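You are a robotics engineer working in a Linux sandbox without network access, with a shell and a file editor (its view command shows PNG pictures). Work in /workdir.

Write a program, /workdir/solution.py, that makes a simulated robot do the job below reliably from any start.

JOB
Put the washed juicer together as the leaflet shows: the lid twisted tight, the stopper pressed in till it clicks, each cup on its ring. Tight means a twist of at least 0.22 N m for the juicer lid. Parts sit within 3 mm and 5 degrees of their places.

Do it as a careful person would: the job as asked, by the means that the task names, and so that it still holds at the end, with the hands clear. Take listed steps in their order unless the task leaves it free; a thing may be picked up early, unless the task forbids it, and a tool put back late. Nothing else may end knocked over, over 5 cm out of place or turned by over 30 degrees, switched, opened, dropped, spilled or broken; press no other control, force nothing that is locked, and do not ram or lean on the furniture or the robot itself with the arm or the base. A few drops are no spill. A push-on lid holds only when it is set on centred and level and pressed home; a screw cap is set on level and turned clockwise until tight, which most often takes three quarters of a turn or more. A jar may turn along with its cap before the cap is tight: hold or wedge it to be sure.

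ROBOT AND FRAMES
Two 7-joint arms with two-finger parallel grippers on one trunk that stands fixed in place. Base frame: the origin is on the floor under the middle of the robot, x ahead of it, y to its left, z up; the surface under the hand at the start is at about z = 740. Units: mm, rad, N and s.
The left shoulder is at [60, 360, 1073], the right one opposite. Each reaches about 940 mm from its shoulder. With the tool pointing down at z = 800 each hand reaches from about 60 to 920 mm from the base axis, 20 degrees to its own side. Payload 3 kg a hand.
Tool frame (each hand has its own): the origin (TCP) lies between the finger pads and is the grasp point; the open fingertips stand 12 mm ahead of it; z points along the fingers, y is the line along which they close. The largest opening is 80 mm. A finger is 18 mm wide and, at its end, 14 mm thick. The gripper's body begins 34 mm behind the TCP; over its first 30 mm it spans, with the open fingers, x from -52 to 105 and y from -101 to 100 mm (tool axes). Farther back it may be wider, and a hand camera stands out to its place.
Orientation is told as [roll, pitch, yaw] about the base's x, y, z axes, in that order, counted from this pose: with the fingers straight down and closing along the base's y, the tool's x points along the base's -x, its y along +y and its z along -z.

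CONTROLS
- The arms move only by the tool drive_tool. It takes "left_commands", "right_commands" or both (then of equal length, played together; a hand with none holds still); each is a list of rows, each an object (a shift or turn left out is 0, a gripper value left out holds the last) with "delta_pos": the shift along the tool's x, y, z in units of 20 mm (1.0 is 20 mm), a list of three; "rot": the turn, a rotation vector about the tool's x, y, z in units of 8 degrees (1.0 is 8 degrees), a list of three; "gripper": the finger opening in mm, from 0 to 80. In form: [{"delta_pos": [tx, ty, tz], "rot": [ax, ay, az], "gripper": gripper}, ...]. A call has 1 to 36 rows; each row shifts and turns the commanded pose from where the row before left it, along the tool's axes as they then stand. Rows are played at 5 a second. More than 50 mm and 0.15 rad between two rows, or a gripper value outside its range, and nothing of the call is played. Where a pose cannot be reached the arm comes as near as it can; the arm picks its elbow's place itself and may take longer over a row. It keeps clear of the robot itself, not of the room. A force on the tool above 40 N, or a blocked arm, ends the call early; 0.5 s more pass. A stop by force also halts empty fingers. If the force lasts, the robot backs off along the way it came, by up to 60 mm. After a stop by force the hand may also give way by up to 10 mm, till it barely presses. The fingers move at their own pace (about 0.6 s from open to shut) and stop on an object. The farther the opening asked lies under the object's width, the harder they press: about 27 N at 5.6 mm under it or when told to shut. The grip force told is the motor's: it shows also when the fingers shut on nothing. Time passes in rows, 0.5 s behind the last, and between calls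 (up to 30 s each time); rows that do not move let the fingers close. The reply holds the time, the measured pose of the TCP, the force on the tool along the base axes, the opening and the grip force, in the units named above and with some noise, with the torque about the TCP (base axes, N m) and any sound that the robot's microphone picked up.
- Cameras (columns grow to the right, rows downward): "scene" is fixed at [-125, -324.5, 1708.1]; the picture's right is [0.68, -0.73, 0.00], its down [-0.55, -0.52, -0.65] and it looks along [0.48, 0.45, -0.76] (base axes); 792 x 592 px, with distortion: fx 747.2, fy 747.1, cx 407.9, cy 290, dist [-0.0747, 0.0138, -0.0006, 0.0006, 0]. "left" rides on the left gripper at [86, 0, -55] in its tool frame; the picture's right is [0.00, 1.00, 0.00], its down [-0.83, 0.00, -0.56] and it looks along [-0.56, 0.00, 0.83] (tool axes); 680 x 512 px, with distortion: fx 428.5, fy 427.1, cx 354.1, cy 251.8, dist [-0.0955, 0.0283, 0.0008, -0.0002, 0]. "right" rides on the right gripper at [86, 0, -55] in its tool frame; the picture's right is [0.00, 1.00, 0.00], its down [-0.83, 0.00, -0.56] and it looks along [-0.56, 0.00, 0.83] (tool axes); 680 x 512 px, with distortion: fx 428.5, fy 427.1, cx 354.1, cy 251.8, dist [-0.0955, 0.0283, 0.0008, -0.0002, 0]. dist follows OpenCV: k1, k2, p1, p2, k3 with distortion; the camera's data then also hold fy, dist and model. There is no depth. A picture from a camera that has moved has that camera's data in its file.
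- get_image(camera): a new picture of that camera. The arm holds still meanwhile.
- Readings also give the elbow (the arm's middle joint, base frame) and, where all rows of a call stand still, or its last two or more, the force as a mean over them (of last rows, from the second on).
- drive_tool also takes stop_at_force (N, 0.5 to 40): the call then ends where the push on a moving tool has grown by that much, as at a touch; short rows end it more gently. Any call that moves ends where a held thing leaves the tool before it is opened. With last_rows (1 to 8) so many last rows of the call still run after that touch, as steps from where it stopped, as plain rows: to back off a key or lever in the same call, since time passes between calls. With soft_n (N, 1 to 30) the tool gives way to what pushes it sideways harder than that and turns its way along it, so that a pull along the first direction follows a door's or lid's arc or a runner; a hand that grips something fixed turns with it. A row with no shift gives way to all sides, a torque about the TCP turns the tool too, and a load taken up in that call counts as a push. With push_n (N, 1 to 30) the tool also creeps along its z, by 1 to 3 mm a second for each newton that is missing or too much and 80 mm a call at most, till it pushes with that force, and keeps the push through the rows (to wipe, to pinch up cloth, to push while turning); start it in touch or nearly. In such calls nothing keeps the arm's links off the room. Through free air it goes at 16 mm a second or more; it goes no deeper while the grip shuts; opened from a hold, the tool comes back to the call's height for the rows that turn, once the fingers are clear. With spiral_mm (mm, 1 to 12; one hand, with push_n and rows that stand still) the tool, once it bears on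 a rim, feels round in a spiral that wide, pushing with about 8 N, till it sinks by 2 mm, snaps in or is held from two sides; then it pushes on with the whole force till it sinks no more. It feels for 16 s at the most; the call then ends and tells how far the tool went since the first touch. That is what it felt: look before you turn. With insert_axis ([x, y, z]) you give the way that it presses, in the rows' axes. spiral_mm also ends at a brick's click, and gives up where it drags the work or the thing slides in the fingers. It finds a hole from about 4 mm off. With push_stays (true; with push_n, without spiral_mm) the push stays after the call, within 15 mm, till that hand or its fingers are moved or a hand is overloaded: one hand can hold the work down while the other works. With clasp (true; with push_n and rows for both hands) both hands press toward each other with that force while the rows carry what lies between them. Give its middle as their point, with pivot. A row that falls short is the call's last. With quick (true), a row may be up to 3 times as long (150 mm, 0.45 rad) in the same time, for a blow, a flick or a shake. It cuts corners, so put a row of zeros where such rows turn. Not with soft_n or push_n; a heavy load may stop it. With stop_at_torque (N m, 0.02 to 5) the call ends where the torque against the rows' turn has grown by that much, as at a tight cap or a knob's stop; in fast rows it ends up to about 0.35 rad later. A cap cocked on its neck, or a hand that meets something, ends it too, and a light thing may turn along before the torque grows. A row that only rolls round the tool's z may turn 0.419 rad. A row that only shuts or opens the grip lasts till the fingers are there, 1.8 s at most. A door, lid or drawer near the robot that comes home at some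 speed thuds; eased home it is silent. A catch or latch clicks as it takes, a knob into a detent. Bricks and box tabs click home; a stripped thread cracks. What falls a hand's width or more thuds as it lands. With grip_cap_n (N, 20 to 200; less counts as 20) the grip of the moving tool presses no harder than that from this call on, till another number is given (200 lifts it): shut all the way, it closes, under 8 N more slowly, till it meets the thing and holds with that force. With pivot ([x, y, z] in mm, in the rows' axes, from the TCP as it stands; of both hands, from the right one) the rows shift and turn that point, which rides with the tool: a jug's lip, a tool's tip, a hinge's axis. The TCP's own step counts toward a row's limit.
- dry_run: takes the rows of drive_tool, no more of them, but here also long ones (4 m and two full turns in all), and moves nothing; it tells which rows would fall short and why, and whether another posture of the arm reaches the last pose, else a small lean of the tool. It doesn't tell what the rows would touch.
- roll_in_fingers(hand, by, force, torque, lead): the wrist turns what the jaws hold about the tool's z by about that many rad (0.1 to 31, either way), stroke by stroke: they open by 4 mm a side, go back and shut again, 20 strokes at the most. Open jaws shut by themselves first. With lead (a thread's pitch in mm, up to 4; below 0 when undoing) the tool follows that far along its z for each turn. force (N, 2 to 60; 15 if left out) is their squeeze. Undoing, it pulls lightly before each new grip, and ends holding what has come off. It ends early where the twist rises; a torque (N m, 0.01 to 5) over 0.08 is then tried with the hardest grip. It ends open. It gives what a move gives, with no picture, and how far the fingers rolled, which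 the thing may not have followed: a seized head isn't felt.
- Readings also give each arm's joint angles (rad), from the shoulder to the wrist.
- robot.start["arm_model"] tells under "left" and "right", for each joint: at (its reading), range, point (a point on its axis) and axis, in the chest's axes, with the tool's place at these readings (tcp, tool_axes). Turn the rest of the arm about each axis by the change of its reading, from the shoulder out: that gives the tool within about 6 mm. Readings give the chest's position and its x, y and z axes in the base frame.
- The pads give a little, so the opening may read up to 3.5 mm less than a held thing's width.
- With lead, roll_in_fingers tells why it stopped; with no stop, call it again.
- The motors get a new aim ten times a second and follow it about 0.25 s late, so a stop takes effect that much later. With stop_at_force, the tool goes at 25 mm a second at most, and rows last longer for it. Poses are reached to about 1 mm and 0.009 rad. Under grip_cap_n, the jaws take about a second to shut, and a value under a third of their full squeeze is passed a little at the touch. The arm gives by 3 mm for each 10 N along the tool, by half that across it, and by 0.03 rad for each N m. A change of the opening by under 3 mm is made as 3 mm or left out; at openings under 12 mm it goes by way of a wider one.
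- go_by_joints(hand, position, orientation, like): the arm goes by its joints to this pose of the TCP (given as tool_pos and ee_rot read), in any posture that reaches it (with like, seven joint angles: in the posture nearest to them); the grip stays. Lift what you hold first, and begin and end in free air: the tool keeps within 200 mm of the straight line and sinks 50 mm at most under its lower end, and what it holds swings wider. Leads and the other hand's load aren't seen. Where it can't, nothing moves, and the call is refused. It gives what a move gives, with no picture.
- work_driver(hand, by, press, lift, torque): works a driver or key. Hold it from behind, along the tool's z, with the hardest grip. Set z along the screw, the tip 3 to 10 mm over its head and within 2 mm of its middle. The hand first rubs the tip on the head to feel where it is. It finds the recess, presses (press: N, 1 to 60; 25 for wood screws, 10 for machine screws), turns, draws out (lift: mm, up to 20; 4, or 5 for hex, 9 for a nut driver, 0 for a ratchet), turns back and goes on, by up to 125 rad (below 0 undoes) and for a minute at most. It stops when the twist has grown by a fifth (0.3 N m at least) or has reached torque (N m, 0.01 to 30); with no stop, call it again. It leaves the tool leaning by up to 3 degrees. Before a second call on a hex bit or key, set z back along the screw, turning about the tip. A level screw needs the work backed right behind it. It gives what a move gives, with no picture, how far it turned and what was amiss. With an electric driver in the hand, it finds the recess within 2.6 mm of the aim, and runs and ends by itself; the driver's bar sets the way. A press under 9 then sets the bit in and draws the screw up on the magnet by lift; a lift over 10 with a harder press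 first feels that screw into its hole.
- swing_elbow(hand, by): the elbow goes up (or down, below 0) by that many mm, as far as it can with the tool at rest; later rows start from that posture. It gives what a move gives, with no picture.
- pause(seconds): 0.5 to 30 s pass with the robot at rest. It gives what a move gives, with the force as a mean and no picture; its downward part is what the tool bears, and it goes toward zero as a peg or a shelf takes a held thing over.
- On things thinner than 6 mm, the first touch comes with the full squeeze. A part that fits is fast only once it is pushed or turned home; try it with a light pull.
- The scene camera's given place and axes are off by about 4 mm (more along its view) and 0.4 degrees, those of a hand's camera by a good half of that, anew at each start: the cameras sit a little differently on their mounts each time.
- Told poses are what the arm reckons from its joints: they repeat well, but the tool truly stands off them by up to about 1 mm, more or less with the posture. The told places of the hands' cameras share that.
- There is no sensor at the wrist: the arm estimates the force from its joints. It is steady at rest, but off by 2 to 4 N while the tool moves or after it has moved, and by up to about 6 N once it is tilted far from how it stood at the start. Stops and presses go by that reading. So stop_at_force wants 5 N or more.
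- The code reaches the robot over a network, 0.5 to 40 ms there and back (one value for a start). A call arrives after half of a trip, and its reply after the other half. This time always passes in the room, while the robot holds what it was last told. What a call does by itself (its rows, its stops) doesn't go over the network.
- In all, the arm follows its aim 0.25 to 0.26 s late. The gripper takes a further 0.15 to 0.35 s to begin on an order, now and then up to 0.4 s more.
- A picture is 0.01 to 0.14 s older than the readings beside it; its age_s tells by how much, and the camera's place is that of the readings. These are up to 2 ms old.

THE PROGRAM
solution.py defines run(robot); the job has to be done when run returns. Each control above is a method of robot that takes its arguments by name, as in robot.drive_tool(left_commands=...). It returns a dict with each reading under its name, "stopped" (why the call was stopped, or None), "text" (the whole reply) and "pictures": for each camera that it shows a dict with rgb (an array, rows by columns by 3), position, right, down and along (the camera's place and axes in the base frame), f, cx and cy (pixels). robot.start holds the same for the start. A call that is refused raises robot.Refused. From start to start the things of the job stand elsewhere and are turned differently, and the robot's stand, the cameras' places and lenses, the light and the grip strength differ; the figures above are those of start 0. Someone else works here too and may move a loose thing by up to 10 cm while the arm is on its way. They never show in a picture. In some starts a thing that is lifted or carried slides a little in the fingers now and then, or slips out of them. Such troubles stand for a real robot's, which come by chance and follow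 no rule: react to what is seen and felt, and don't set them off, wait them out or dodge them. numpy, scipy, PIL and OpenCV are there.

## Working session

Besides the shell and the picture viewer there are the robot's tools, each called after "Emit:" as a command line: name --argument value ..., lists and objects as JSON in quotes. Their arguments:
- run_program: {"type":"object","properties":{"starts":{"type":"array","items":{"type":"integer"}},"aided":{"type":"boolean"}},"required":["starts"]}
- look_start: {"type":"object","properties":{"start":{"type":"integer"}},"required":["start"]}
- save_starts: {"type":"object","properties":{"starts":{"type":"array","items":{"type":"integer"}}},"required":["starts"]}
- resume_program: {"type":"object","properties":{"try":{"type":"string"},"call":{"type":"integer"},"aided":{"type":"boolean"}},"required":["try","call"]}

Start 0 reads:
time: 0.0
left_tool_pos: [530.8, 420.0, 1058.6]
left_ee_rot: [0.0, 0.0, 0.0]
left_ft_force: [0.0, 0.0, 0.0]
left_wrist_torque: [0.0, 0.0, 0.0]
left_grip_width: 80.0
left_finger_force: 0.1
left_joint angles: [-0.155, -0.201, 0.028, 2.33, 0.005, 1.012, -0.131]
left_elbow: [78.0, 360.0, 1398.9]
right_tool_pos: [674.5, -151.6, 1066.4]
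right_ee_rot: [0.0, -0.002, 0.002]
right_ft_force: [0.0, 0.0, 0.0]
right_wrist_torque: [0.0, 0.0, 0.0]
right_grip_width: 80.0
right_finger_force: 0.1
right_joint angles: [0.251, 0.311, 0.087, 1.667, -0.03, 1.164, 0.344]
right_elbow: [227.9, -309.9, 1349.0]
chest position: [-0.0, 0.0, 1072.9]
chest axes: [[1.0, 0.0004, 0.0], [-0.0004, 1.0, 0.0], [0.0, 0.0, 1.0]]
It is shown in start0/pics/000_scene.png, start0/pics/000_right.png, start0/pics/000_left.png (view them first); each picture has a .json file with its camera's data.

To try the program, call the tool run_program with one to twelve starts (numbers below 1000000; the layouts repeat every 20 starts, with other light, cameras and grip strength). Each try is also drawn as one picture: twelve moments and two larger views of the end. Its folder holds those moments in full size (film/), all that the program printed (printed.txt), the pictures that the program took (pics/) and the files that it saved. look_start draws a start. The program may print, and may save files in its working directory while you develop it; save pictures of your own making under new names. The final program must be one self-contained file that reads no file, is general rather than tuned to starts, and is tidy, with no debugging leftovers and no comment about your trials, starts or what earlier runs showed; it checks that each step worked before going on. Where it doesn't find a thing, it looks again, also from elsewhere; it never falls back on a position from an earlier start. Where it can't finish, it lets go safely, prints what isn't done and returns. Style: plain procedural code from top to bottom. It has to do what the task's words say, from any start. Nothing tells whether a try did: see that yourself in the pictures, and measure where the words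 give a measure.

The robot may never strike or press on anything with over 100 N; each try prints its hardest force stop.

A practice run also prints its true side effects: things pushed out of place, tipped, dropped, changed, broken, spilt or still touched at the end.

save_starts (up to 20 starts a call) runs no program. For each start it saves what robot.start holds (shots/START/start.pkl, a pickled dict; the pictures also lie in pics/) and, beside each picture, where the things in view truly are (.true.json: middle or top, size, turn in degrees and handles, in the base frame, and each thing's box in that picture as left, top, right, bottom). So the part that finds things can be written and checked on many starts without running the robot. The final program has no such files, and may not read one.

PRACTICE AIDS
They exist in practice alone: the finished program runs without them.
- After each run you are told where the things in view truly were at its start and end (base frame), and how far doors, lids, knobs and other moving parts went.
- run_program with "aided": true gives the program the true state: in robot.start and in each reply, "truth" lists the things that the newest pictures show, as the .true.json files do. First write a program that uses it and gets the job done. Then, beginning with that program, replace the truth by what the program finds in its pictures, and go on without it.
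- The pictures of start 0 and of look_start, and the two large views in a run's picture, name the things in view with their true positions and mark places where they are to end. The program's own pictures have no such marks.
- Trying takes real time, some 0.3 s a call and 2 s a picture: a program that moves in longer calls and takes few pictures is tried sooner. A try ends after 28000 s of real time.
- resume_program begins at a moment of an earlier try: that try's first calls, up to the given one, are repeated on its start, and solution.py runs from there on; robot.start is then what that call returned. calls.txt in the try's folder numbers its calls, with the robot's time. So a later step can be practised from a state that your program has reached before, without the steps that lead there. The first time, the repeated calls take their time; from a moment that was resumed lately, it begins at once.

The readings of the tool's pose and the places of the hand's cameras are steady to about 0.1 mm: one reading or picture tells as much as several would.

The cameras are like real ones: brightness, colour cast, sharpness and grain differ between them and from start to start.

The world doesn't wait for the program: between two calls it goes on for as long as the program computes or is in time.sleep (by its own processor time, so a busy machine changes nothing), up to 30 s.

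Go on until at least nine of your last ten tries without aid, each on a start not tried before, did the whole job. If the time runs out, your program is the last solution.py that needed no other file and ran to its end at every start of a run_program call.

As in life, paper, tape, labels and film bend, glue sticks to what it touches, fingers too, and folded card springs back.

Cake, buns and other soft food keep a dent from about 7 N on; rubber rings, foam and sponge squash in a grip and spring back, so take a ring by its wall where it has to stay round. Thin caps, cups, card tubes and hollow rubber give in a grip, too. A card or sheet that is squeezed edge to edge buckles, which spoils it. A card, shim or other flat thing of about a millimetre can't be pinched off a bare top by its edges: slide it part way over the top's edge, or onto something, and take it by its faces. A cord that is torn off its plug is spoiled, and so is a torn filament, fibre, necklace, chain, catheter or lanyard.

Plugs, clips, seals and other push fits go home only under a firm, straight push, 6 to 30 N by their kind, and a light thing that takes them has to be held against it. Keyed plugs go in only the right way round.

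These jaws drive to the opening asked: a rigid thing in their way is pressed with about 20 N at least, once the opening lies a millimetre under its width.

```bash
cd /workdir; ls -laR . | head -50; cat start0/pics/*.json; nproc; free -g; python3 -c "import cv2, scipy, numpy; print(cv2.__version__, scipy.__version__, numpy.__version__)"
```

```text
.:
total 16
drwxr-xr-x  4 agent agent 4096 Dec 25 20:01 .
drwxr-xr-x 22 root  root  4096 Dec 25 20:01 ..
drwxr-xr-x  2 agent agent 4096 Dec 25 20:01 pics
drwxr-xr-x  3 agent agent 4096 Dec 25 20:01 start0

./pics:
total 8
drwxr-xr-x 2 agent agent 4096 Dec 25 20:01 .
drwxr-xr-x 4 agent agent 4096 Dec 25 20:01 ..

./start0:
total 12
drwxr-xr-x 3 agent agent 4096 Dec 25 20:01 .
drwxr-xr-x 4 agent agent 4096 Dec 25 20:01 ..
drwxr-xr-x 2 agent agent 4096 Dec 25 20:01 pics

./start0/pics:
total 1592
drwxr-xr-x 2 agent agent   4096 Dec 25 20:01 .
drwxr-xr-x 3 agent agent   4096 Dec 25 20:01 ..
-rw-r--r-- 1 agent agent    274 Jan  1  1970 000_left.json
-rw-r--r-- 1 agent agent 470376 Jan  1  1970 000_left.png
-rw-r--r-- 1 agent agent    274 Jan  1  1970 000_right.json
-rw-r--r-- 1 agent agent 493949 Jan  1  1970 000_right.png
-rw-r--r-- 1 agent agent    274 Jan  1  1970 000_scene.json
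-rw-r--r-- 1 agent agent 640905 Jan  1  1970 000_scene.png
{"position": [445.4, 421.0, 1112.2], "right": [-0.0009, 1.0, -0.0016], "down": [0.8273, 0.0017, 0.5618], "along": [0.5618, -0.0009, -0.8273], "f": 428.5, "cx": 354.1, "cy": 251.8, "fy": 427.1, "dist": [-0.0955, 0.0283, 0.0008, -0.0002, 0], "model": "radial", "age_s": 0.051}{"position": [587.7, -151.2, 1120.6], "right": [-0.003, 1.0, -0.0025], "down": [0.8263, 0.0039, 0.5631], "along": [0.5631, -0.0003, -0.8263], "f": 428.5, "cx": 354.1, "cy": 251.8, "fy": 427.1, "dist": [-0.0955, 0.0283, 0.0008, -0.0002, 0], "model": "radial", "age_s": 0.042}{"position": [-125.0, -324.5, 1708.1], "right": [0.684, -0.7295, 0.0], "down": [-0.553, -0.5184, -0.6522], "along": [0.4758, 0.4461, -0.758], "f": 747.2, "cx": 407.9, "cy": 290.0, "fy": 747.1, "dist": [-0.0747, 0.0138, -0.0006, 0.0006, 0], "model": "radial", "age_s": 0.062}2
               total        used        free      shared  buff/cache   available
Mem:               3           0           3           0           0           3
Swap:              0           0           0
4.12.0 1.16.1 2.3.5
```

View /workdir/start0/pics/000_scene.png

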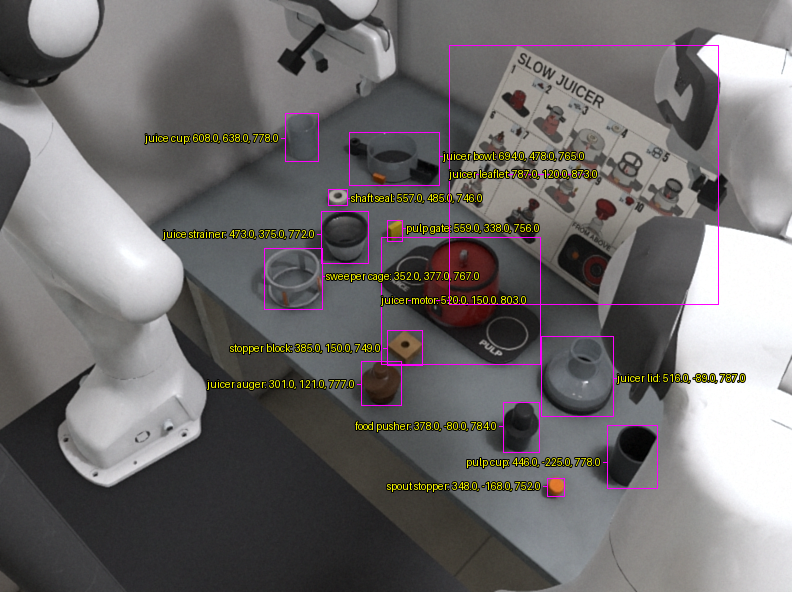

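View /workdir/start0/pics/000_right.png

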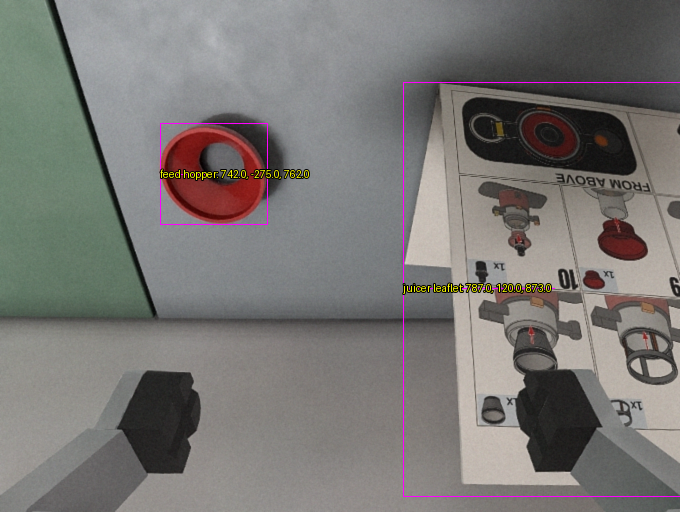

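View /workdir/start0/pics/000_left.png

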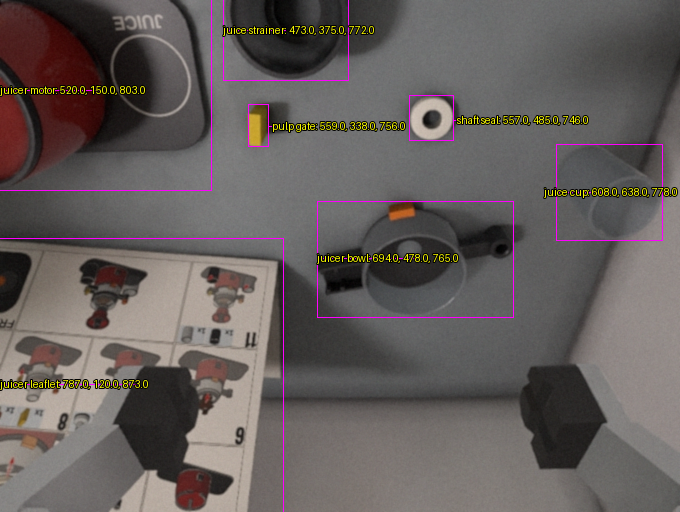

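Emit:
save_starts --starts '[0,1,2,3,4,5,6,7,8,9,10,11,12,13,14,15,16,17,18,19]'

```text
shots/0: start.pkl, pics/000_scene.true.json, pics/000_right.true.json, pics/000_left.true.json
shots/1: start.pkl, pics/000_scene.true.json, pics/000_right.true.json, pics/000_left.true.json
shots/2: start.pkl, pics/000_scene.true.json, pics/000_right.true.json, pics/000_left.true.json
shots/3: start.pkl, pics/000_scene.true.json, pics/000_right.true.json, pics/000_left.true.json
shots/4: start.pkl, pics/000_scene.true.json, pics/000_right.true.json, pics/000_left.true.json
shots/5: start.pkl, pics/000_scene.true.json, pics/000_right.true.json, pics/000_left.true.json
shots/6: start.pkl, pics/000_scene.true.json, pics/000_right.true.json, pics/000_left.true.json
shots/7: start.pkl, pics/000_scene.true.json, pics/000_right.true.json, pics/000_left.true.json
shots/8: start.pkl, pics/000_scene.true.json, pics/000_right.true.json, pics/000_left.true.json
shots/9: start.pkl, pics/000_scene.true.json, pics/000_right.true.json, pics/000_left.true.json
shots/10: start.pkl, pics/000_scene.true.json, pics/000_right.true.json, pics/000_left.true.json
shots/11: start.pkl, pics/000_scene.true.json, pics/000_right.true.json, pics/000_left.true.json
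shots/12: start.pkl, pics/000_scene.true.json, pics/000_right.true.json, pics/000_left.true.json
shots/13: start.pkl, pics/000_scene.true.json, pics/000_right.true.json, pics/000_left.true.json
shots/14: start.pkl, pics/000_scene.true.json, pics/000_right.true.json, pics/000_left.true.json
shots/15: start.pkl, pics/000_scene.true.json, pics/000_right.true.json, pics/000_left.true.json
shots/16: start.pkl, pics/000_scene.true.json, pics/000_right.true.json, pics/000_left.true.json
shots/17: start.pkl, pics/000_scene.true.json, pics/000_right.true.json, pics/000_left.true.json
shots/18: start.pkl, pics/000_scene.true.json, pics/000_right.true.json, pics/000_left.true.json
shots/19: start.pkl, pics/000_scene.true.json, pics/000_right.true.json, pics/000_left.true.json
```

```bash
cd /workdir; ls -R shots/0; cat shots/0/pics/000_scene.true.json; echo; cat shots/0/pics/000_right.true.json; python3 -c "
import pickle
d=pickle.load(open('shots/0/start.pkl','rb'))
for k,v in d.items():
    if k=='pictures':
        for c in v: print(c,{kk:vv for kk,vv in v[c].items() if kk!='rgb'})
    else: print(k,v)
"
```

```text
shots/0:
pics
start.pkl

shots/0/pics:
000_left.json
000_left.png
000_left.true.json
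000_right.json
000_right.png
000_right.true.json
000_scene.json
000_scene.png
000_scene.true.json
{"time_s": 0.0, "things": [{"name": "juicer motor", "centre": [520.0, 150.0, 803.0], "size": [280.0, 130.0, 126.0], "yaw": -90.0, "tilt": 0, "foot_top_z": [740.0, 866.0], "box": [381, 237, 540, 364]}, {"name": "juicer bowl", "centre": [694.0, 478.0, 765.0], "size": [194.0, 106.0, 50.0], "yaw": -77.0, "tilt": 0, "foot_top_z": [740.0, 790.0], "box": [349, 132, 439, 185]}, {"name": "shaft seal", "centre": [557.0, 485.0, 746.0], "size": [35.0, 35.0, 12.0], "yaw": 69.0, "tilt": 0, "foot_top_z": [740.0, 752.0], "box": [328, 189, 347, 205]}, {"name": "sweeper cage", "centre": [352.0, 377.0, 767.0], "size": [92.0, 92.0, 55.0], "yaw": 120.0, "tilt": 0, "foot_top_z": [740.0, 795.0], "box": [264, 248, 322, 309]}, {"name": "juice strainer", "centre": [473.0, 375.0, 772.0], "size": [78.0, 78.0, 64.0], "yaw": 1.0, "tilt": 0, "foot_top_z": [740.0, 804.0], "box": [321, 211, 368, 263]}, {"name": "juicer auger", "centre": [301.0, 121.0, 777.0], "size": [58.0, 58.0, 74.0], "yaw": 107.0, "tilt": 0, "foot_top_z": [740.0, 814.0], "box": [361, 361, 401, 405]}, {"name": "feed hopper", "centre": [742.0, -275.0, 762.0], "size": [88.0, 88.0, 45.0], "yaw": 156.0, "tilt": 0, "foot_top_z": [740.0, 785.0]}, {"name": "food pusher", "centre": [378.0, -80.0, 784.0], "size": [50.0, 50.0, 88.0], "yaw": -86.0, "tilt": 0, "foot_top_z": [740.0, 828.0], "box": [503, 402, 539, 452]}, {"name": "pulp gate", "centre": [559.0, 338.0, 756.0], "size": [10.0, 27.0, 32.0], "yaw": -96.0, "tilt": 0, "foot_top_z": [740.0, 772.0], "box": [387, 220, 402, 241]}, {"name": "juice cup", "centre": [608.0, 638.0, 778.0], "size": [59.0, 59.0, 76.0], "yaw": -71.0, "tilt": 0, "foot_top_z": [740.0, 816.0], "box": [285, 113, 318, 161]}, {"name":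 "pulp cup", "centre": [446.0, -225.0, 778.0], "size": [59.0, 59.0, 76.0], "yaw": 95.0, "tilt": 0, "foot_top_z": [740.0, 816.0], "box": [607, 425, 657, 488]}, {"name": "juicer lid", "centre": [516.0, -89.0, 787.0], "size": [107.0, 107.0, 95.0], "yaw": 98.0, "tilt": 0, "foot_top_z": [740.0, 835.0], "box": [541, 336, 613, 416]}, {"name": "spout stopper", "centre": [348.0, -168.0, 752.0], "size": [22.0, 22.0, 24.0], "yaw": -92.0, "tilt": 0, "foot_top_z": [740.0, 764.0], "box": [547, 478, 564, 496]}, {"name": "juicer leaflet", "centre": [787.0, 120.0, 873.0], "size": [420.0, 193.0, 265.0], "yaw": -95.0, "tilt": 0, "foot_top_z": [740.0, 1005.0], "box": [449, 45, 718, 304]}, {"name": "stopper block", "centre": [385.0, 150.0, 749.0], "size": [40.0, 40.0, 18.0], "yaw": -90.0, "tilt": 0, "foot_top_z": [740.0, 758.0], "box": [387, 330, 422, 365]}]}
{"time_s": 0.0, "things": [{"name": "juicer motor", "centre": [520.0, 150.0, 803.0], "size": [280.0, 130.0, 126.0], "yaw": -90.0, "tilt": 0, "foot_top_z": [740.0, 866.0]}, {"name": "juicer bowl", "centre": [694.0, 478.0, 765.0], "size": [194.0, 106.0, 50.0], "yaw": -77.0, "tilt": 0, "foot_top_z": [740.0, 790.0]}, {"name": "shaft seal", "centre": [557.0, 485.0, 746.0], "size": [35.0, 35.0, 12.0], "yaw": 69.0, "tilt": 0, "foot_top_z": [740.0, 752.0]}, {"name": "sweeper cage", "centre": [352.0, 377.0, 767.0], "size": [92.0, 92.0, 55.0], "yaw": 120.0, "tilt": 0, "foot_top_z": [740.0, 795.0]}, {"name": "juice strainer", "centre": [473.0, 375.0, 772.0], "size": [78.0, 78.0, 64.0], "yaw": 1.0, "tilt": 0, "foot_top_z": [740.0, 804.0]}, {"name": "juicer auger", "centre": [301.0, 121.0, 777.0], "size": [58.0, 58.0, 74.0], "yaw": 107.0, "tilt": 0, "foot_top_z": [740.0, 814.0]}, {"name": "feed hopper", "centre": [742.0, -275.0, 762.0], "size": [88.0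, 88.0, 45.0], "yaw": 156.0, "tilt": 0, "foot_top_z": [740.0, 785.0], "box": [160, 123, 267, 224]}, {"name": "food pusher", "centre": [378.0, -80.0, 784.0], "size": [50.0, 50.0, 88.0], "yaw": -86.0, "tilt": 0, "foot_top_z": [740.0, 828.0]}, {"name": "pulp gate", "centre": [559.0, 338.0, 756.0], "size": [10.0, 27.0, 32.0], "yaw": -96.0, "tilt": 0, "foot_top_z": [740.0, 772.0]}, {"name": "juice cup", "centre": [608.0, 638.0, 778.0], "size": [59.0, 59.0, 76.0], "yaw": -71.0, "tilt": 0, "foot_top_z": [740.0, 816.0]}, {"name": "pulp cup", "centre": [446.0, -225.0, 778.0], "size": [59.0, 59.0, 76.0], "yaw": 95.0, "tilt": 0, "foot_top_z": [740.0, 816.0]}, {"name": "juicer lid", "centre": [516.0, -89.0, 787.0], "size": [107.0, 107.0, 95.0], "yaw": 98.0, "tilt": 0, "foot_top_z": [740.0, 835.0]}, {"name": "spout stopper", "centre": [348.0, -168.0, 752.0], "size": [22.0, 22.0, 24.0], "yaw": -92.0, "tilt": 0, "foot_top_z": [740.0, 764.0]}, {"name": "juicer leaflet", "centre": [787.0, 120.0, 873.0], "size": [420.0, 193.0, 265.0], "yaw": -95.0, "tilt": 0, "foot_top_z": [740.0, 1005.0], "box": [403, 82, 712, 496]}, {"name": "stopper block", "centre": [385.0, 150.0, 749.0], "size": [40.0, 40.0, 18.0], "yaw": -90.0, "tilt": 0, "foot_top_z": [740.0, 758.0]}]}stopped None
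text time: 0.0
left_tool_pos: [530.8, 420.0, 1058.6]
left_ee_rot: [0.0, 0.0, 0.0]
left_ft_force: [0.0, 0.0, 0.0]
left_wrist_torque: [0.0, 0.0, 0.0]
left_grip_width: 80.0
left_finger_force: 0.1
left_joint angles: [-0.155, -0.201, 0.028, 2.33, 0.005, 1.012, -0.131]
left_elbow: [78.0, 360.0, 1398.9]
right_tool_pos: [674.5, -151.6, 1066.4]
right_ee_rot: [0.0, -0.002, 0.002]
right_ft_force: [0.0, 0.0, 0.0]
right_wrist_torque: [0.0, 0.0, 0.0]
right_grip_width: 80.0
right_finger_force: 0.1
right_joint angles: [0.251, 0.311, 0.087, 1.667, -0.03, 1.164, 0.344]
right_elbow: [227.9, -309.9, 1349.0]
chest position: [-0.0, 0.0, 1072.9]
chest axes: [[1.0, 0.0004, 0.0], [-0.0004, 1.0, 0.0], [0.0, 0.0, 1.0]]
time 0.0
left_tool_pos [530.8, 420.0, 1058.6]
left_ee_rot [0.0, 0.0, 0.0]
left_ft_force [0.0, 0.0, 0.0]
left_wrist_torque [0.0, 0.0, 0.0]
left_grip_width 80.0
left_finger_force 0.1
left_joint angles [-0.155, -0.201, 0.028, 2.33, 0.005, 1.012, -0.131]
left_elbow [78.0, 360.0, 1398.9]
right_tool_pos [674.5, -151.6, 1066.4]
right_ee_rot [0.0, -0.002, 0.002]
right_ft_force [0.0, 0.0, 0.0]
right_wrist_torque [0.0, 0.0, 0.0]
right_grip_width 80.0
right_finger_force 0.1
right_joint angles [0.251, 0.311, 0.087, 1.667, -0.03, 1.164, 0.344]
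right_elbow [227.9, -309.9, 1349.0]
chest position [-0.0, 0.0, 1072.9]
chest axes [[1.0, 0.0004, 0.0], [-0.0004, 1.0, 0.0], [0.0, 0.0, 1.0]]
scene {'position': array([-125. , -324.5, 1708.1]), 'right': array([ 0.684 , -0.7295,  0.    ]), 'down': array([-0.553 , -0.5184, -0.6522]), 'along': array([ 0.4758,  0.4461, -0.758 ]), 'f': 747.2, 'cx': 407.9, 'cy': 290.0, 'fy': 747.1, 'dist': array([-0.0747,  0.0138, -0.0006,  0.0006,  0.    ]), 'model': 'radial', 'age_s': 0.062}
right {'position': array([ 587.7, -151.2, 1120.6]), 'right': array([-0.003 ,  1.    , -0.0025]), 'down': array([0.8263, 0.0039, 0.5631]), 'along': array([ 5.631e-01, -3.000e-04, -8.263e-01]), 'f': 428.5, 'cx': 354.1, 'cy': 251.8, 'fy': 427.1, 'dist': array([-0.0955,  0.0283,  0.0008, -0.0002,  0.    ]), 'model': 'radial', 'age_s': 0.042}
left {'position': array([ 445.4,  421. , 1112.2]), 'right': array([-9.0e-04,  1.0e+00, -1.6e-03]), 'down': array([0.8273, 0.0017, 0.5618]), 'along': array([ 0.5618, -0.0009, -0.8273]), 'f': 428.5, 'cx': 354.1, 'cy': 251.8, 'fy': 427.1, 'dist': array([-0.0955,  0.0283,  0.0008, -0.0002,  0.    ]), 'model': 'radial', 'age_s': 0.051}
arm_model {'left': {'at': [-0.15568, -0.20159, 0.02862, 2.33071, 0.00593, 1.01281, -0.13125], 'range': [[-2.86234, 2.86234], [-1.72788, 1.72788], [-2.86234, 2.86234], [0.10472, 3.03687], [-2.86234, 2.86234], [-0.57596, 3.12414], [-3.64774, 2.07694]], 'point': [[60.0, 360.0, 0.0], [60.0, 360.0, 0.0], [-2.5, 350.2, 309.6], [77.7, 360.4, 326.1], [444.0, 408.1, 192.6], [444.0, 408.1, 192.6], [531.1, 419.7, 85.5]], 'axis': [[0.0, 0.0, -1.0], [-0.155, 0.9879, 0.0], [0.1978, 0.031, -0.9798], [-0.1272, 0.9919, 0.0057], [-0.8408, -0.1109, 0.5299], [-0.1303, 0.9915, 0.0007], [0.0006, -0.0007, 1.0]], 'slides': [False, False, False, False, False, False, False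], 'tcp': [531.1, 419.8, -14.5], 'tool_axes': [[-1.0, 0.0005, 0.0006], [0.0005, 1.0, 0.0007], [-0.0006, 0.0007, -1.0]]}, 'right': {'at': [0.2508, 0.31084, 0.08674, 1.66661, -0.03019, 1.16431, 0.34366], 'range': [[-2.86234, 2.86234], [-1.72788, 1.72788], [-2.86234, 2.86234], [0.10472, 3.03687], [-2.86234, 2.86234], [-0.57596, 3.12414], [-3.64774, 2.07694]], 'point': [[60.0, -360.0, 0.0], [60.0, -360.0, 0.0], [153.6, -336.0, 300.9], [227.7, -309.7, 275.7], [591.2, -181.7, 200.1], [591.2, -181.7, 200.1], [674.1, -152.0, 93.2]], 'axis': [[0.0, 0.0, 1.0], [-0.2482, 0.9687, 0.0], [0.2963, 0.0759, 0.9521], [-0.3271, 0.9446, 0.0265], [0.8649, 0.3106, -0.3943], [-0.3385, 0.941, -0.0012], [0.0015, -0.0008, -1.0]], 'slides': [False, False, False, False, False, False, False], 'tcp': [674.3, -152.0, -6.8], 'tool_axes': [[-1.0, -0.0016, -0.0015], [-0.0016, 1.0, -0.0008], [0.0015, -0.0008, -1.0]]}}
```

```bash
cd /workdir; cat > dump.py <<'E'
import json,glob
for s in range(20):
    d=json.load(open(f'shots/{s}/pics/000_scene.true.json'))
    print('start',s, json.load(open(f'shots/{s}/pics/000_scene.json'))['position'])
    for t in d['things']:
        print('   %-16s %s %s yaw %s tilt %s %s %s'%(t['name'],t['centre'],t['size'],t['yaw'],t['tilt'],t['foot_top_z'],'' if 'box' in t else 'HID'))
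E
python3 dump.py | head -100
python3 -c "
from PIL import Image
for k in range(4):
    im=Image.new('RGB',(792*2,592*3))
    for i in range(6):
        s=k*6+i
        if s<20: im.paste(Image.open(f'shots/{s}/pics/000_scene.png'),((i%2)*792,(i//2)*592))
    im.save(f'pics/m{k}.png')
"
```

```text
start 0 [-125.0, -324.5, 1708.1]
   juicer motor     [520.0, 150.0, 803.0] [280.0, 130.0, 126.0] yaw -90.0 tilt 0 [740.0, 866.0] 
   juicer bowl      [694.0, 478.0, 765.0] [194.0, 106.0, 50.0] yaw -77.0 tilt 0 [740.0, 790.0] 
   shaft seal       [557.0, 485.0, 746.0] [35.0, 35.0, 12.0] yaw 69.0 tilt 0 [740.0, 752.0] 
   sweeper cage     [352.0, 377.0, 767.0] [92.0, 92.0, 55.0] yaw 120.0 tilt 0 [740.0, 795.0] 
   juice strainer   [473.0, 375.0, 772.0] [78.0, 78.0, 64.0] yaw 1.0 tilt 0 [740.0, 804.0] 
   juicer auger     [301.0, 121.0, 777.0] [58.0, 58.0, 74.0] yaw 107.0 tilt 0 [740.0, 814.0] 
   feed hopper      [742.0, -275.0, 762.0] [88.0, 88.0, 45.0] yaw 156.0 tilt 0 [740.0, 785.0] HID
   food pusher      [378.0, -80.0, 784.0] [50.0, 50.0, 88.0] yaw -86.0 tilt 0 [740.0, 828.0] 
   pulp gate        [559.0, 338.0, 756.0] [10.0, 27.0, 32.0] yaw -96.0 tilt 0 [740.0, 772.0] 
   juice cup        [608.0, 638.0, 778.0] [59.0, 59.0, 76.0] yaw -71.0 tilt 0 [740.0, 816.0] 
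   pulp cup         [446.0, -225.0, 778.0] [59.0, 59.0, 76.0] yaw 95.0 tilt 0 [740.0, 816.0] 
   juicer lid       [516.0, -89.0, 787.0] [107.0, 107.0, 95.0] yaw 98.0 tilt 0 [740.0, 835.0] 
   spout stopper    [348.0, -168.0, 752.0] [22.0, 22.0, 24.0] yaw -92.0 tilt 0 [740.0, 764.0] 
   juicer leaflet   [787.0, 120.0, 873.0] [420.0, 193.0, 265.0] yaw -95.0 tilt 0 [740.0, 1005.0] 
   stopper block    [385.0, 150.0, 749.0] [40.0, 40.0, 18.0] yaw -90.0 tilt 0 [740.0, 758.0] 
start 1 [103.4, -51.3, 1825.1]
   juicer motor     [536.0, 107.0, 803.0] [280.0, 130.0, 126.0] yaw -98.0 tilt 0 [740.0, 866.0] 
   juicer bowl      [690.0, 415.0, 765.0] [194.0, 106.0, 50.0] yaw -118.0 tilt 0 [740.0, 790.0] 
   shaft seal       [336.0, -111.0, 746.0] [35.0, 35.0, 12.0] yaw 107.0 tilt 0 [740.0, 752.0] 
   sweeper cage     [341.0, 234.0, 767.0] [92.0, 92.0, 55.0] yaw -150.0 tilt 0 [740.0, 795.0] 
   juice strainer   [450.0, 390.0, 772.0] [78.0, 78.0, 64.0] yaw -52.0 tilt 0 [740.0, 804.0] 
   juicer auger     [302.0, 119.0, 777.0] [58.0, 58.0, 74.0] yaw 89.0 tilt 0 [740.0, 814.0] 
   feed hopper      [498.0, -328.0, 762.0] [88.0, 88.0, 45.0] yaw -68.0 tilt 0 [740.0, 785.0] 
   food pusher      [308.0, 35.0, 784.0] [50.0, 50.0, 88.0] yaw 18.0 tilt 0 [740.0, 828.0] 
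   pulp gate        [468.0, 291.0, 756.0] [10.0, 27.0, 32.0] yaw 54.0 tilt 0 [740.0, 772.0] 
   juice cup        [449.0, 518.0, 778.0] [59.0, 59.0, 76.0] yaw -92.0 tilt 0 [740.0, 816.0] 
   pulp cup         [463.0, -204.0, 778.0] [59.0, 59.0, 76.0] yaw -43.0 tilt 0 [740.0, 816.0] 
   juicer lid       [612.0, -136.0, 787.0] [107.0, 107.0, 95.0] yaw 104.0 tilt 0 [740.0, 835.0] 
   spout stopper    [374.0, -253.0, 752.0] [22.0, 22.0, 24.0] yaw 101.0 tilt 0 [740.0, 764.0] 
   juicer leaflet   [802.0, 22.0, 873.0] [420.0, 193.0, 265.0] yaw -90.0 tilt 0 [740.0, 1005.0] 
start 2 [112.2, -957.8, 1764.2]
   juicer motor     [661.0, 61.0, 803.0] [280.0, 130.0, 126.0] yaw -88.0 tilt 0 [740.0, 866.0] 
   juicer bowl      [713.0, 340.0, 765.0] [194.0, 106.0, 50.0] yaw -68.0 tilt 0 [740.0, 790.0] 
   shaft seal       [776.0, 51.0, 746.0] [35.0, 35.0, 12.0] yaw 7.0 tilt 0 [740.0, 752.0] 
   sweeper cage     [507.0, 174.0, 767.0] [92.0, 92.0, 55.0] yaw -168.0 tilt 0 [740.0, 795.0] 
   juice strainer   [530.0, 413.0, 772.0] [78.0, 78.0, 64.0] yaw 52.0 tilt 0 [740.0, 804.0] 
   juicer auger     [491.0, -35.0, 777.0] [58.0, 58.0, 74.0] yaw -101.0 tilt 0 [740.0, 814.0] 
   feed hopper      [749.0, -387.0, 762.0] [88.0, 88.0, 45.0] yaw 112.0 tilt 0 [740.0, 785.0] 
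   food pusher      [520.0, -369.0, 784.0] [50.0, 50.0, 88.0] yaw 93.0 tilt 0 [740.0, 828.0] 
   pulp gate        [561.0, -34.0, 756.0] [10.0, 27.0, 32.0] yaw 149.0 tilt 0 [740.0, 772.0] 
   juice cup        [716.0, 512.0, 778.0] [59.0, 59.0, 76.0] yaw 43.0 tilt 0 [740.0, 816.0] HID
   pulp cup         [597.0, -305.0, 778.0] [59.0, 59.0, 76.0] yaw 178.0 tilt 0 [740.0, 816.0] 
   juicer lid       [661.0, -165.0, 787.0] [107.0, 107.0, 95.0] yaw -105.0 tilt 0 [740.0, 835.0] 
   spout stopper    [529.0, -175.0, 752.0] [22.0, 22.0, 24.0] yaw -39.0 tilt 0 [740.0, 764.0] 
   stopper block    [535.0, 50.0, 749.0] [40.0, 40.0, 18.0] yaw -90.0 tilt 0 [740.0, 758.0] 
   juicer leaflet   [939.0, 87.0, 873.0] [420.0, 193.0, 265.0] yaw -85.0 tilt 0 [740.0, 1005.0] 
start 3 [-87.1, 31.9, 2182.2]
   juicer motor     [518.0, 47.0, 803.0] [280.0, 130.0, 126.0] yaw -88.0 tilt 0 [740.0, 866.0] 
   juicer bowl      [594.0, 347.0, 765.0] [194.0, 106.0, 50.0] yaw -85.0 tilt 0 [740.0, 790.0] 
   shaft seal       [317.0, 69.0, 746.0] [35.0, 35.0, 12.0] yaw -78.0 tilt 0 [740.0, 752.0] 
   sweeper cage     [412.0, 297.0, 767.0] [92.0, 92.0, 55.0] yaw -90.0 tilt 0 [740.0, 795.0] 
   juice strainer   [455.0, 407.0, 772.0] [78.0, 78.0, 64.0] yaw 174.0 tilt 0 [740.0, 804.0] 
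   juicer auger     [476.0, -349.0, 777.0] [58.0, 58.0, 74.0] yaw -97.0 tilt 0 [740.0, 814.0] 
   feed hopper      [642.0, -343.0, 762.0] [88.0, 88.0, 45.0] yaw -63.0 tilt 0 [740.0, 785.0] 
   food pusher      [480.0, -261.0, 784.0] [50.0, 50.0, 88.0] yaw 22.0 tilt 0 [740.0, 828.0] 
   pulp gate        [741.0, -212.0, 756.0] [10.0, 27.0, 32.0] yaw 28.0 tilt 0 [740.0, 772.0] HID
   juice cup        [563.0, 513.0, 778.0] [59.0, 59.0, 76.0] yaw 70.0 tilt 0 [740.0, 816.0] 
   pulp cup         [606.0, -157.0, 778.0] [59.0, 59.0, 76.0] yaw -52.0 tilt 0 [740.0, 816.0] 
   juicer lid       [333.0, -154.0, 787.0] [107.0, 107.0, 95.0] yaw 96.0 tilt 0 [740.0, 835.0] 
   spout stopper    [625.0, 106.0, 752.0] [22.0, 22.0, 24.0] yaw 138.0 tilt 0 [740.0, 764.0] 
   stopper block    [385.0, 50.0, 749.0] [40.0, 40.0, 18.0] yaw -90.0 tilt 0 [740.0, 758.0] 
   juicer leaflet   [806.0, 56.0, 873.0] [420.0, 193.0, 265.0] yaw -91.0 tilt 0 [740.0, 1005.0] 
start 4 [313.8, -265.2, 1876.7]
   juicer motor     [557.0, 13.0, 803.0] [280.0, 130.0, 126.0] yaw -91.0 tilt 0 [740.0, 866.0] 
   juicer bowl      [644.0, 291.0, 765.0] [194.0, 106.0, 50.0] yaw -80.0 tilt 0 [740.0, 790.0] 
   shaft seal       [343.0, -13.0, 746.0] [35.0, 35.0, 12.0] yaw -55.0 tilt 0 [740.0, 752.0] 
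   sweeper cage     [499.0, 254.0, 767.0] [92.0, 92.0, 55.0] yaw 69.0 tilt 0 [740.0, 795.0] 
   juice strainer   [479.0, 406.0, 772.0] [78.0, 78.0, 64.0] yaw 130.0 tilt 0 [740.0, 804.0] 
   juicer auger     [413.0, -139.0, 777.0] [58.0, 58.0, 74.0] yaw -95.0 tilt 0 [740.0, 814.0] 
   feed hopper      [624.0, -441.0, 762.0] [88.0, 88.0, 45.0] yaw -54.0 tilt 0 [740.0, 785.0] 
   food pusher      [415.0, -221.0, 784.0] [50.0, 50.0, 88.0] yaw -75.0 tilt 0 [740.0, 828.0] 
   pulp gate        [441.0, 125.0, 756.0] [10.0, 27.0, 32.0] yaw 94.0 tilt 0 [740.0, 772.0] 
   juice cup        [792.0, 436.0, 778.0] [59.0, 59.0, 76.0] yaw 165.0 tilt 0 [740.0, 816.0] 
   pulp cup         [450.0, -375.0, 778.0] [59.0, 59.0, 76.0] yaw 176.0 tilt 0 [740.0, 816.0] 
   juicer lid       [592.0, -271.0, 787.0] [107.0, 107.0, 95.0] yaw 84.0 tilt 0 [740.0, 835.0] 
   spout stopper    [595.0, -171.0, 752.0] [22.0, 22.0, 24.0] yaw 141.0 tilt 0 [740.0, 764.0] HID
   stopper block    [435.0, 0.0, 749.0] [40.0, 40.0, 18.0] yaw -90.0 tilt 0 [740.0, 758.0] 
   juicer leaflet   [832.0, -55.0, 873.0] [420.0, 193.0, 265.0] yaw -78.0 tilt 0 [740.0, 1005.0] 
start 5 [231.5, -835.2, 1425.0]
   juicer motor     [626.0, -21.0, 803.0] [280.0, 130.0, 126.0] yaw -90.0 tilt 0 [740.0, 866.0] 
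   juicer bowl      [716.0, 300.0, 765.0] [194.0, 106.0, 50.0] yaw -112.0 tilt 0 [740.0, 790.0] 
   shaft seal       [411.0, 142.0, 746.0] [35.0, 35.0, 12.0] yaw 143.0 tilt 0 [740.0, 752.0] 
   sweeper cage     [558.0, 257.0, 767.0] [92.0, 92.0, 55.0] yaw 99.0 tilt 0 [740.0, 795.0] 
   juice strainer   [500.0, 452.0, 772.0] [78.0, 78.0, 64.0] yaw -91.0 tilt 0 [740.0, 804.0] 
   juicer auger     [406.0, -13.0, 777.0] [58.0, 58.0, 74.0] yaw -141.0 tilt 0 [740.0, 814.0] 
   feed hopper      [618.0, -442.0, 762.0] [88.0, 88.0, 45.0] yaw 71.0 tilt 0 [740.0, 785.0] 
   food pusher      [392.0, -216.0, 784.0] [50.0, 50.0, 88.0] yaw -176.0 tilt 0 [740.0, 828.0] 
   pulp gate        [725.0, -9.0, 756.0] [10.0, 27.0, 32.0] yaw 26.0 tilt 0 [740.0, 772.0] 
   juice cup        [430.0, 265.0, 778.0] [59.0, 59.0, 76.0] yaw -53.0 tilt 0 [740.0, 816.0] 
   pulp cup         [536.0, -318.0, 778.0] [59.0, 59.0, 76.0] yaw 12.0 tilt 0 [740.0, 816.0] 
   juicer lid       [663.0, -264.0, 787.0] [107.0, 107.0, 95.0] yaw 80.0 tilt 0 [740.0, 835.0] 
   spout stopper    [474.0, 134.0, 752.0] [22.0, 22.0, 24.0] yaw 65.0 tilt 0 [740.0, 764.0] 
start 6 [78.7, -694.9, 1546.3]
   juicer motor     [528.0, -15.0, 803.0] [280.0, 130.0, 126.0] yaw -89.0 tilt 0 [740.0, 866.0] 
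   juicer bowl      [575.0, 342.0, 765.0] [194.0, 106.0, 50.0] yaw -94.0 tilt 0 [740.0, 790.0] 
   shaft seal       [311.0, 233.0, 746.0] [35.0, 35.0, 12.0] yaw -86.0 tilt 0 [740.0, 752.0] 
   sweeper cage     [348.0, 129.0, 767.0] [92.0, 92.0, 55.0] yaw 160.0 tilt 0 [740.0, 795.0] 
   juicer auger     [387.0, -130.0, 777.0] [58.0, 58.0, 74.0] yaw 84.0 tilt 0 [740.0, 814.0] 
   feed hopper      [459.0, -422.0, 762.0] [88.0, 88.0, 45.0] yaw 94.0 tilt 0 [740.0, 785.0] Traceback (most recent call last):
  File "/workdir/dump.py", line 6, in <module>
    print('   %-16s %s %s yaw %s tilt %s %s %s'%(t['name'],t['centre'],t['size'],t['yaw'],t['tilt'],t['foot_top_z'],'' if 'box' in t else 'HID'))
    ~~~~~^^^^^^^^^^^^^^^^^^^^^^^^^^^^^^^^^^^^^^^^^^^^^^^^^^^^^^^^^^^^^^^^^^^^^^^^^^^^^^^^^^^^^^^^^^^^^^^^^^^^^^^^^^^^^^^^^^^^^^^^^^^^^^^^^^^^^^^^
BrokenPipeError: [Errno 32] Broken pipe
```

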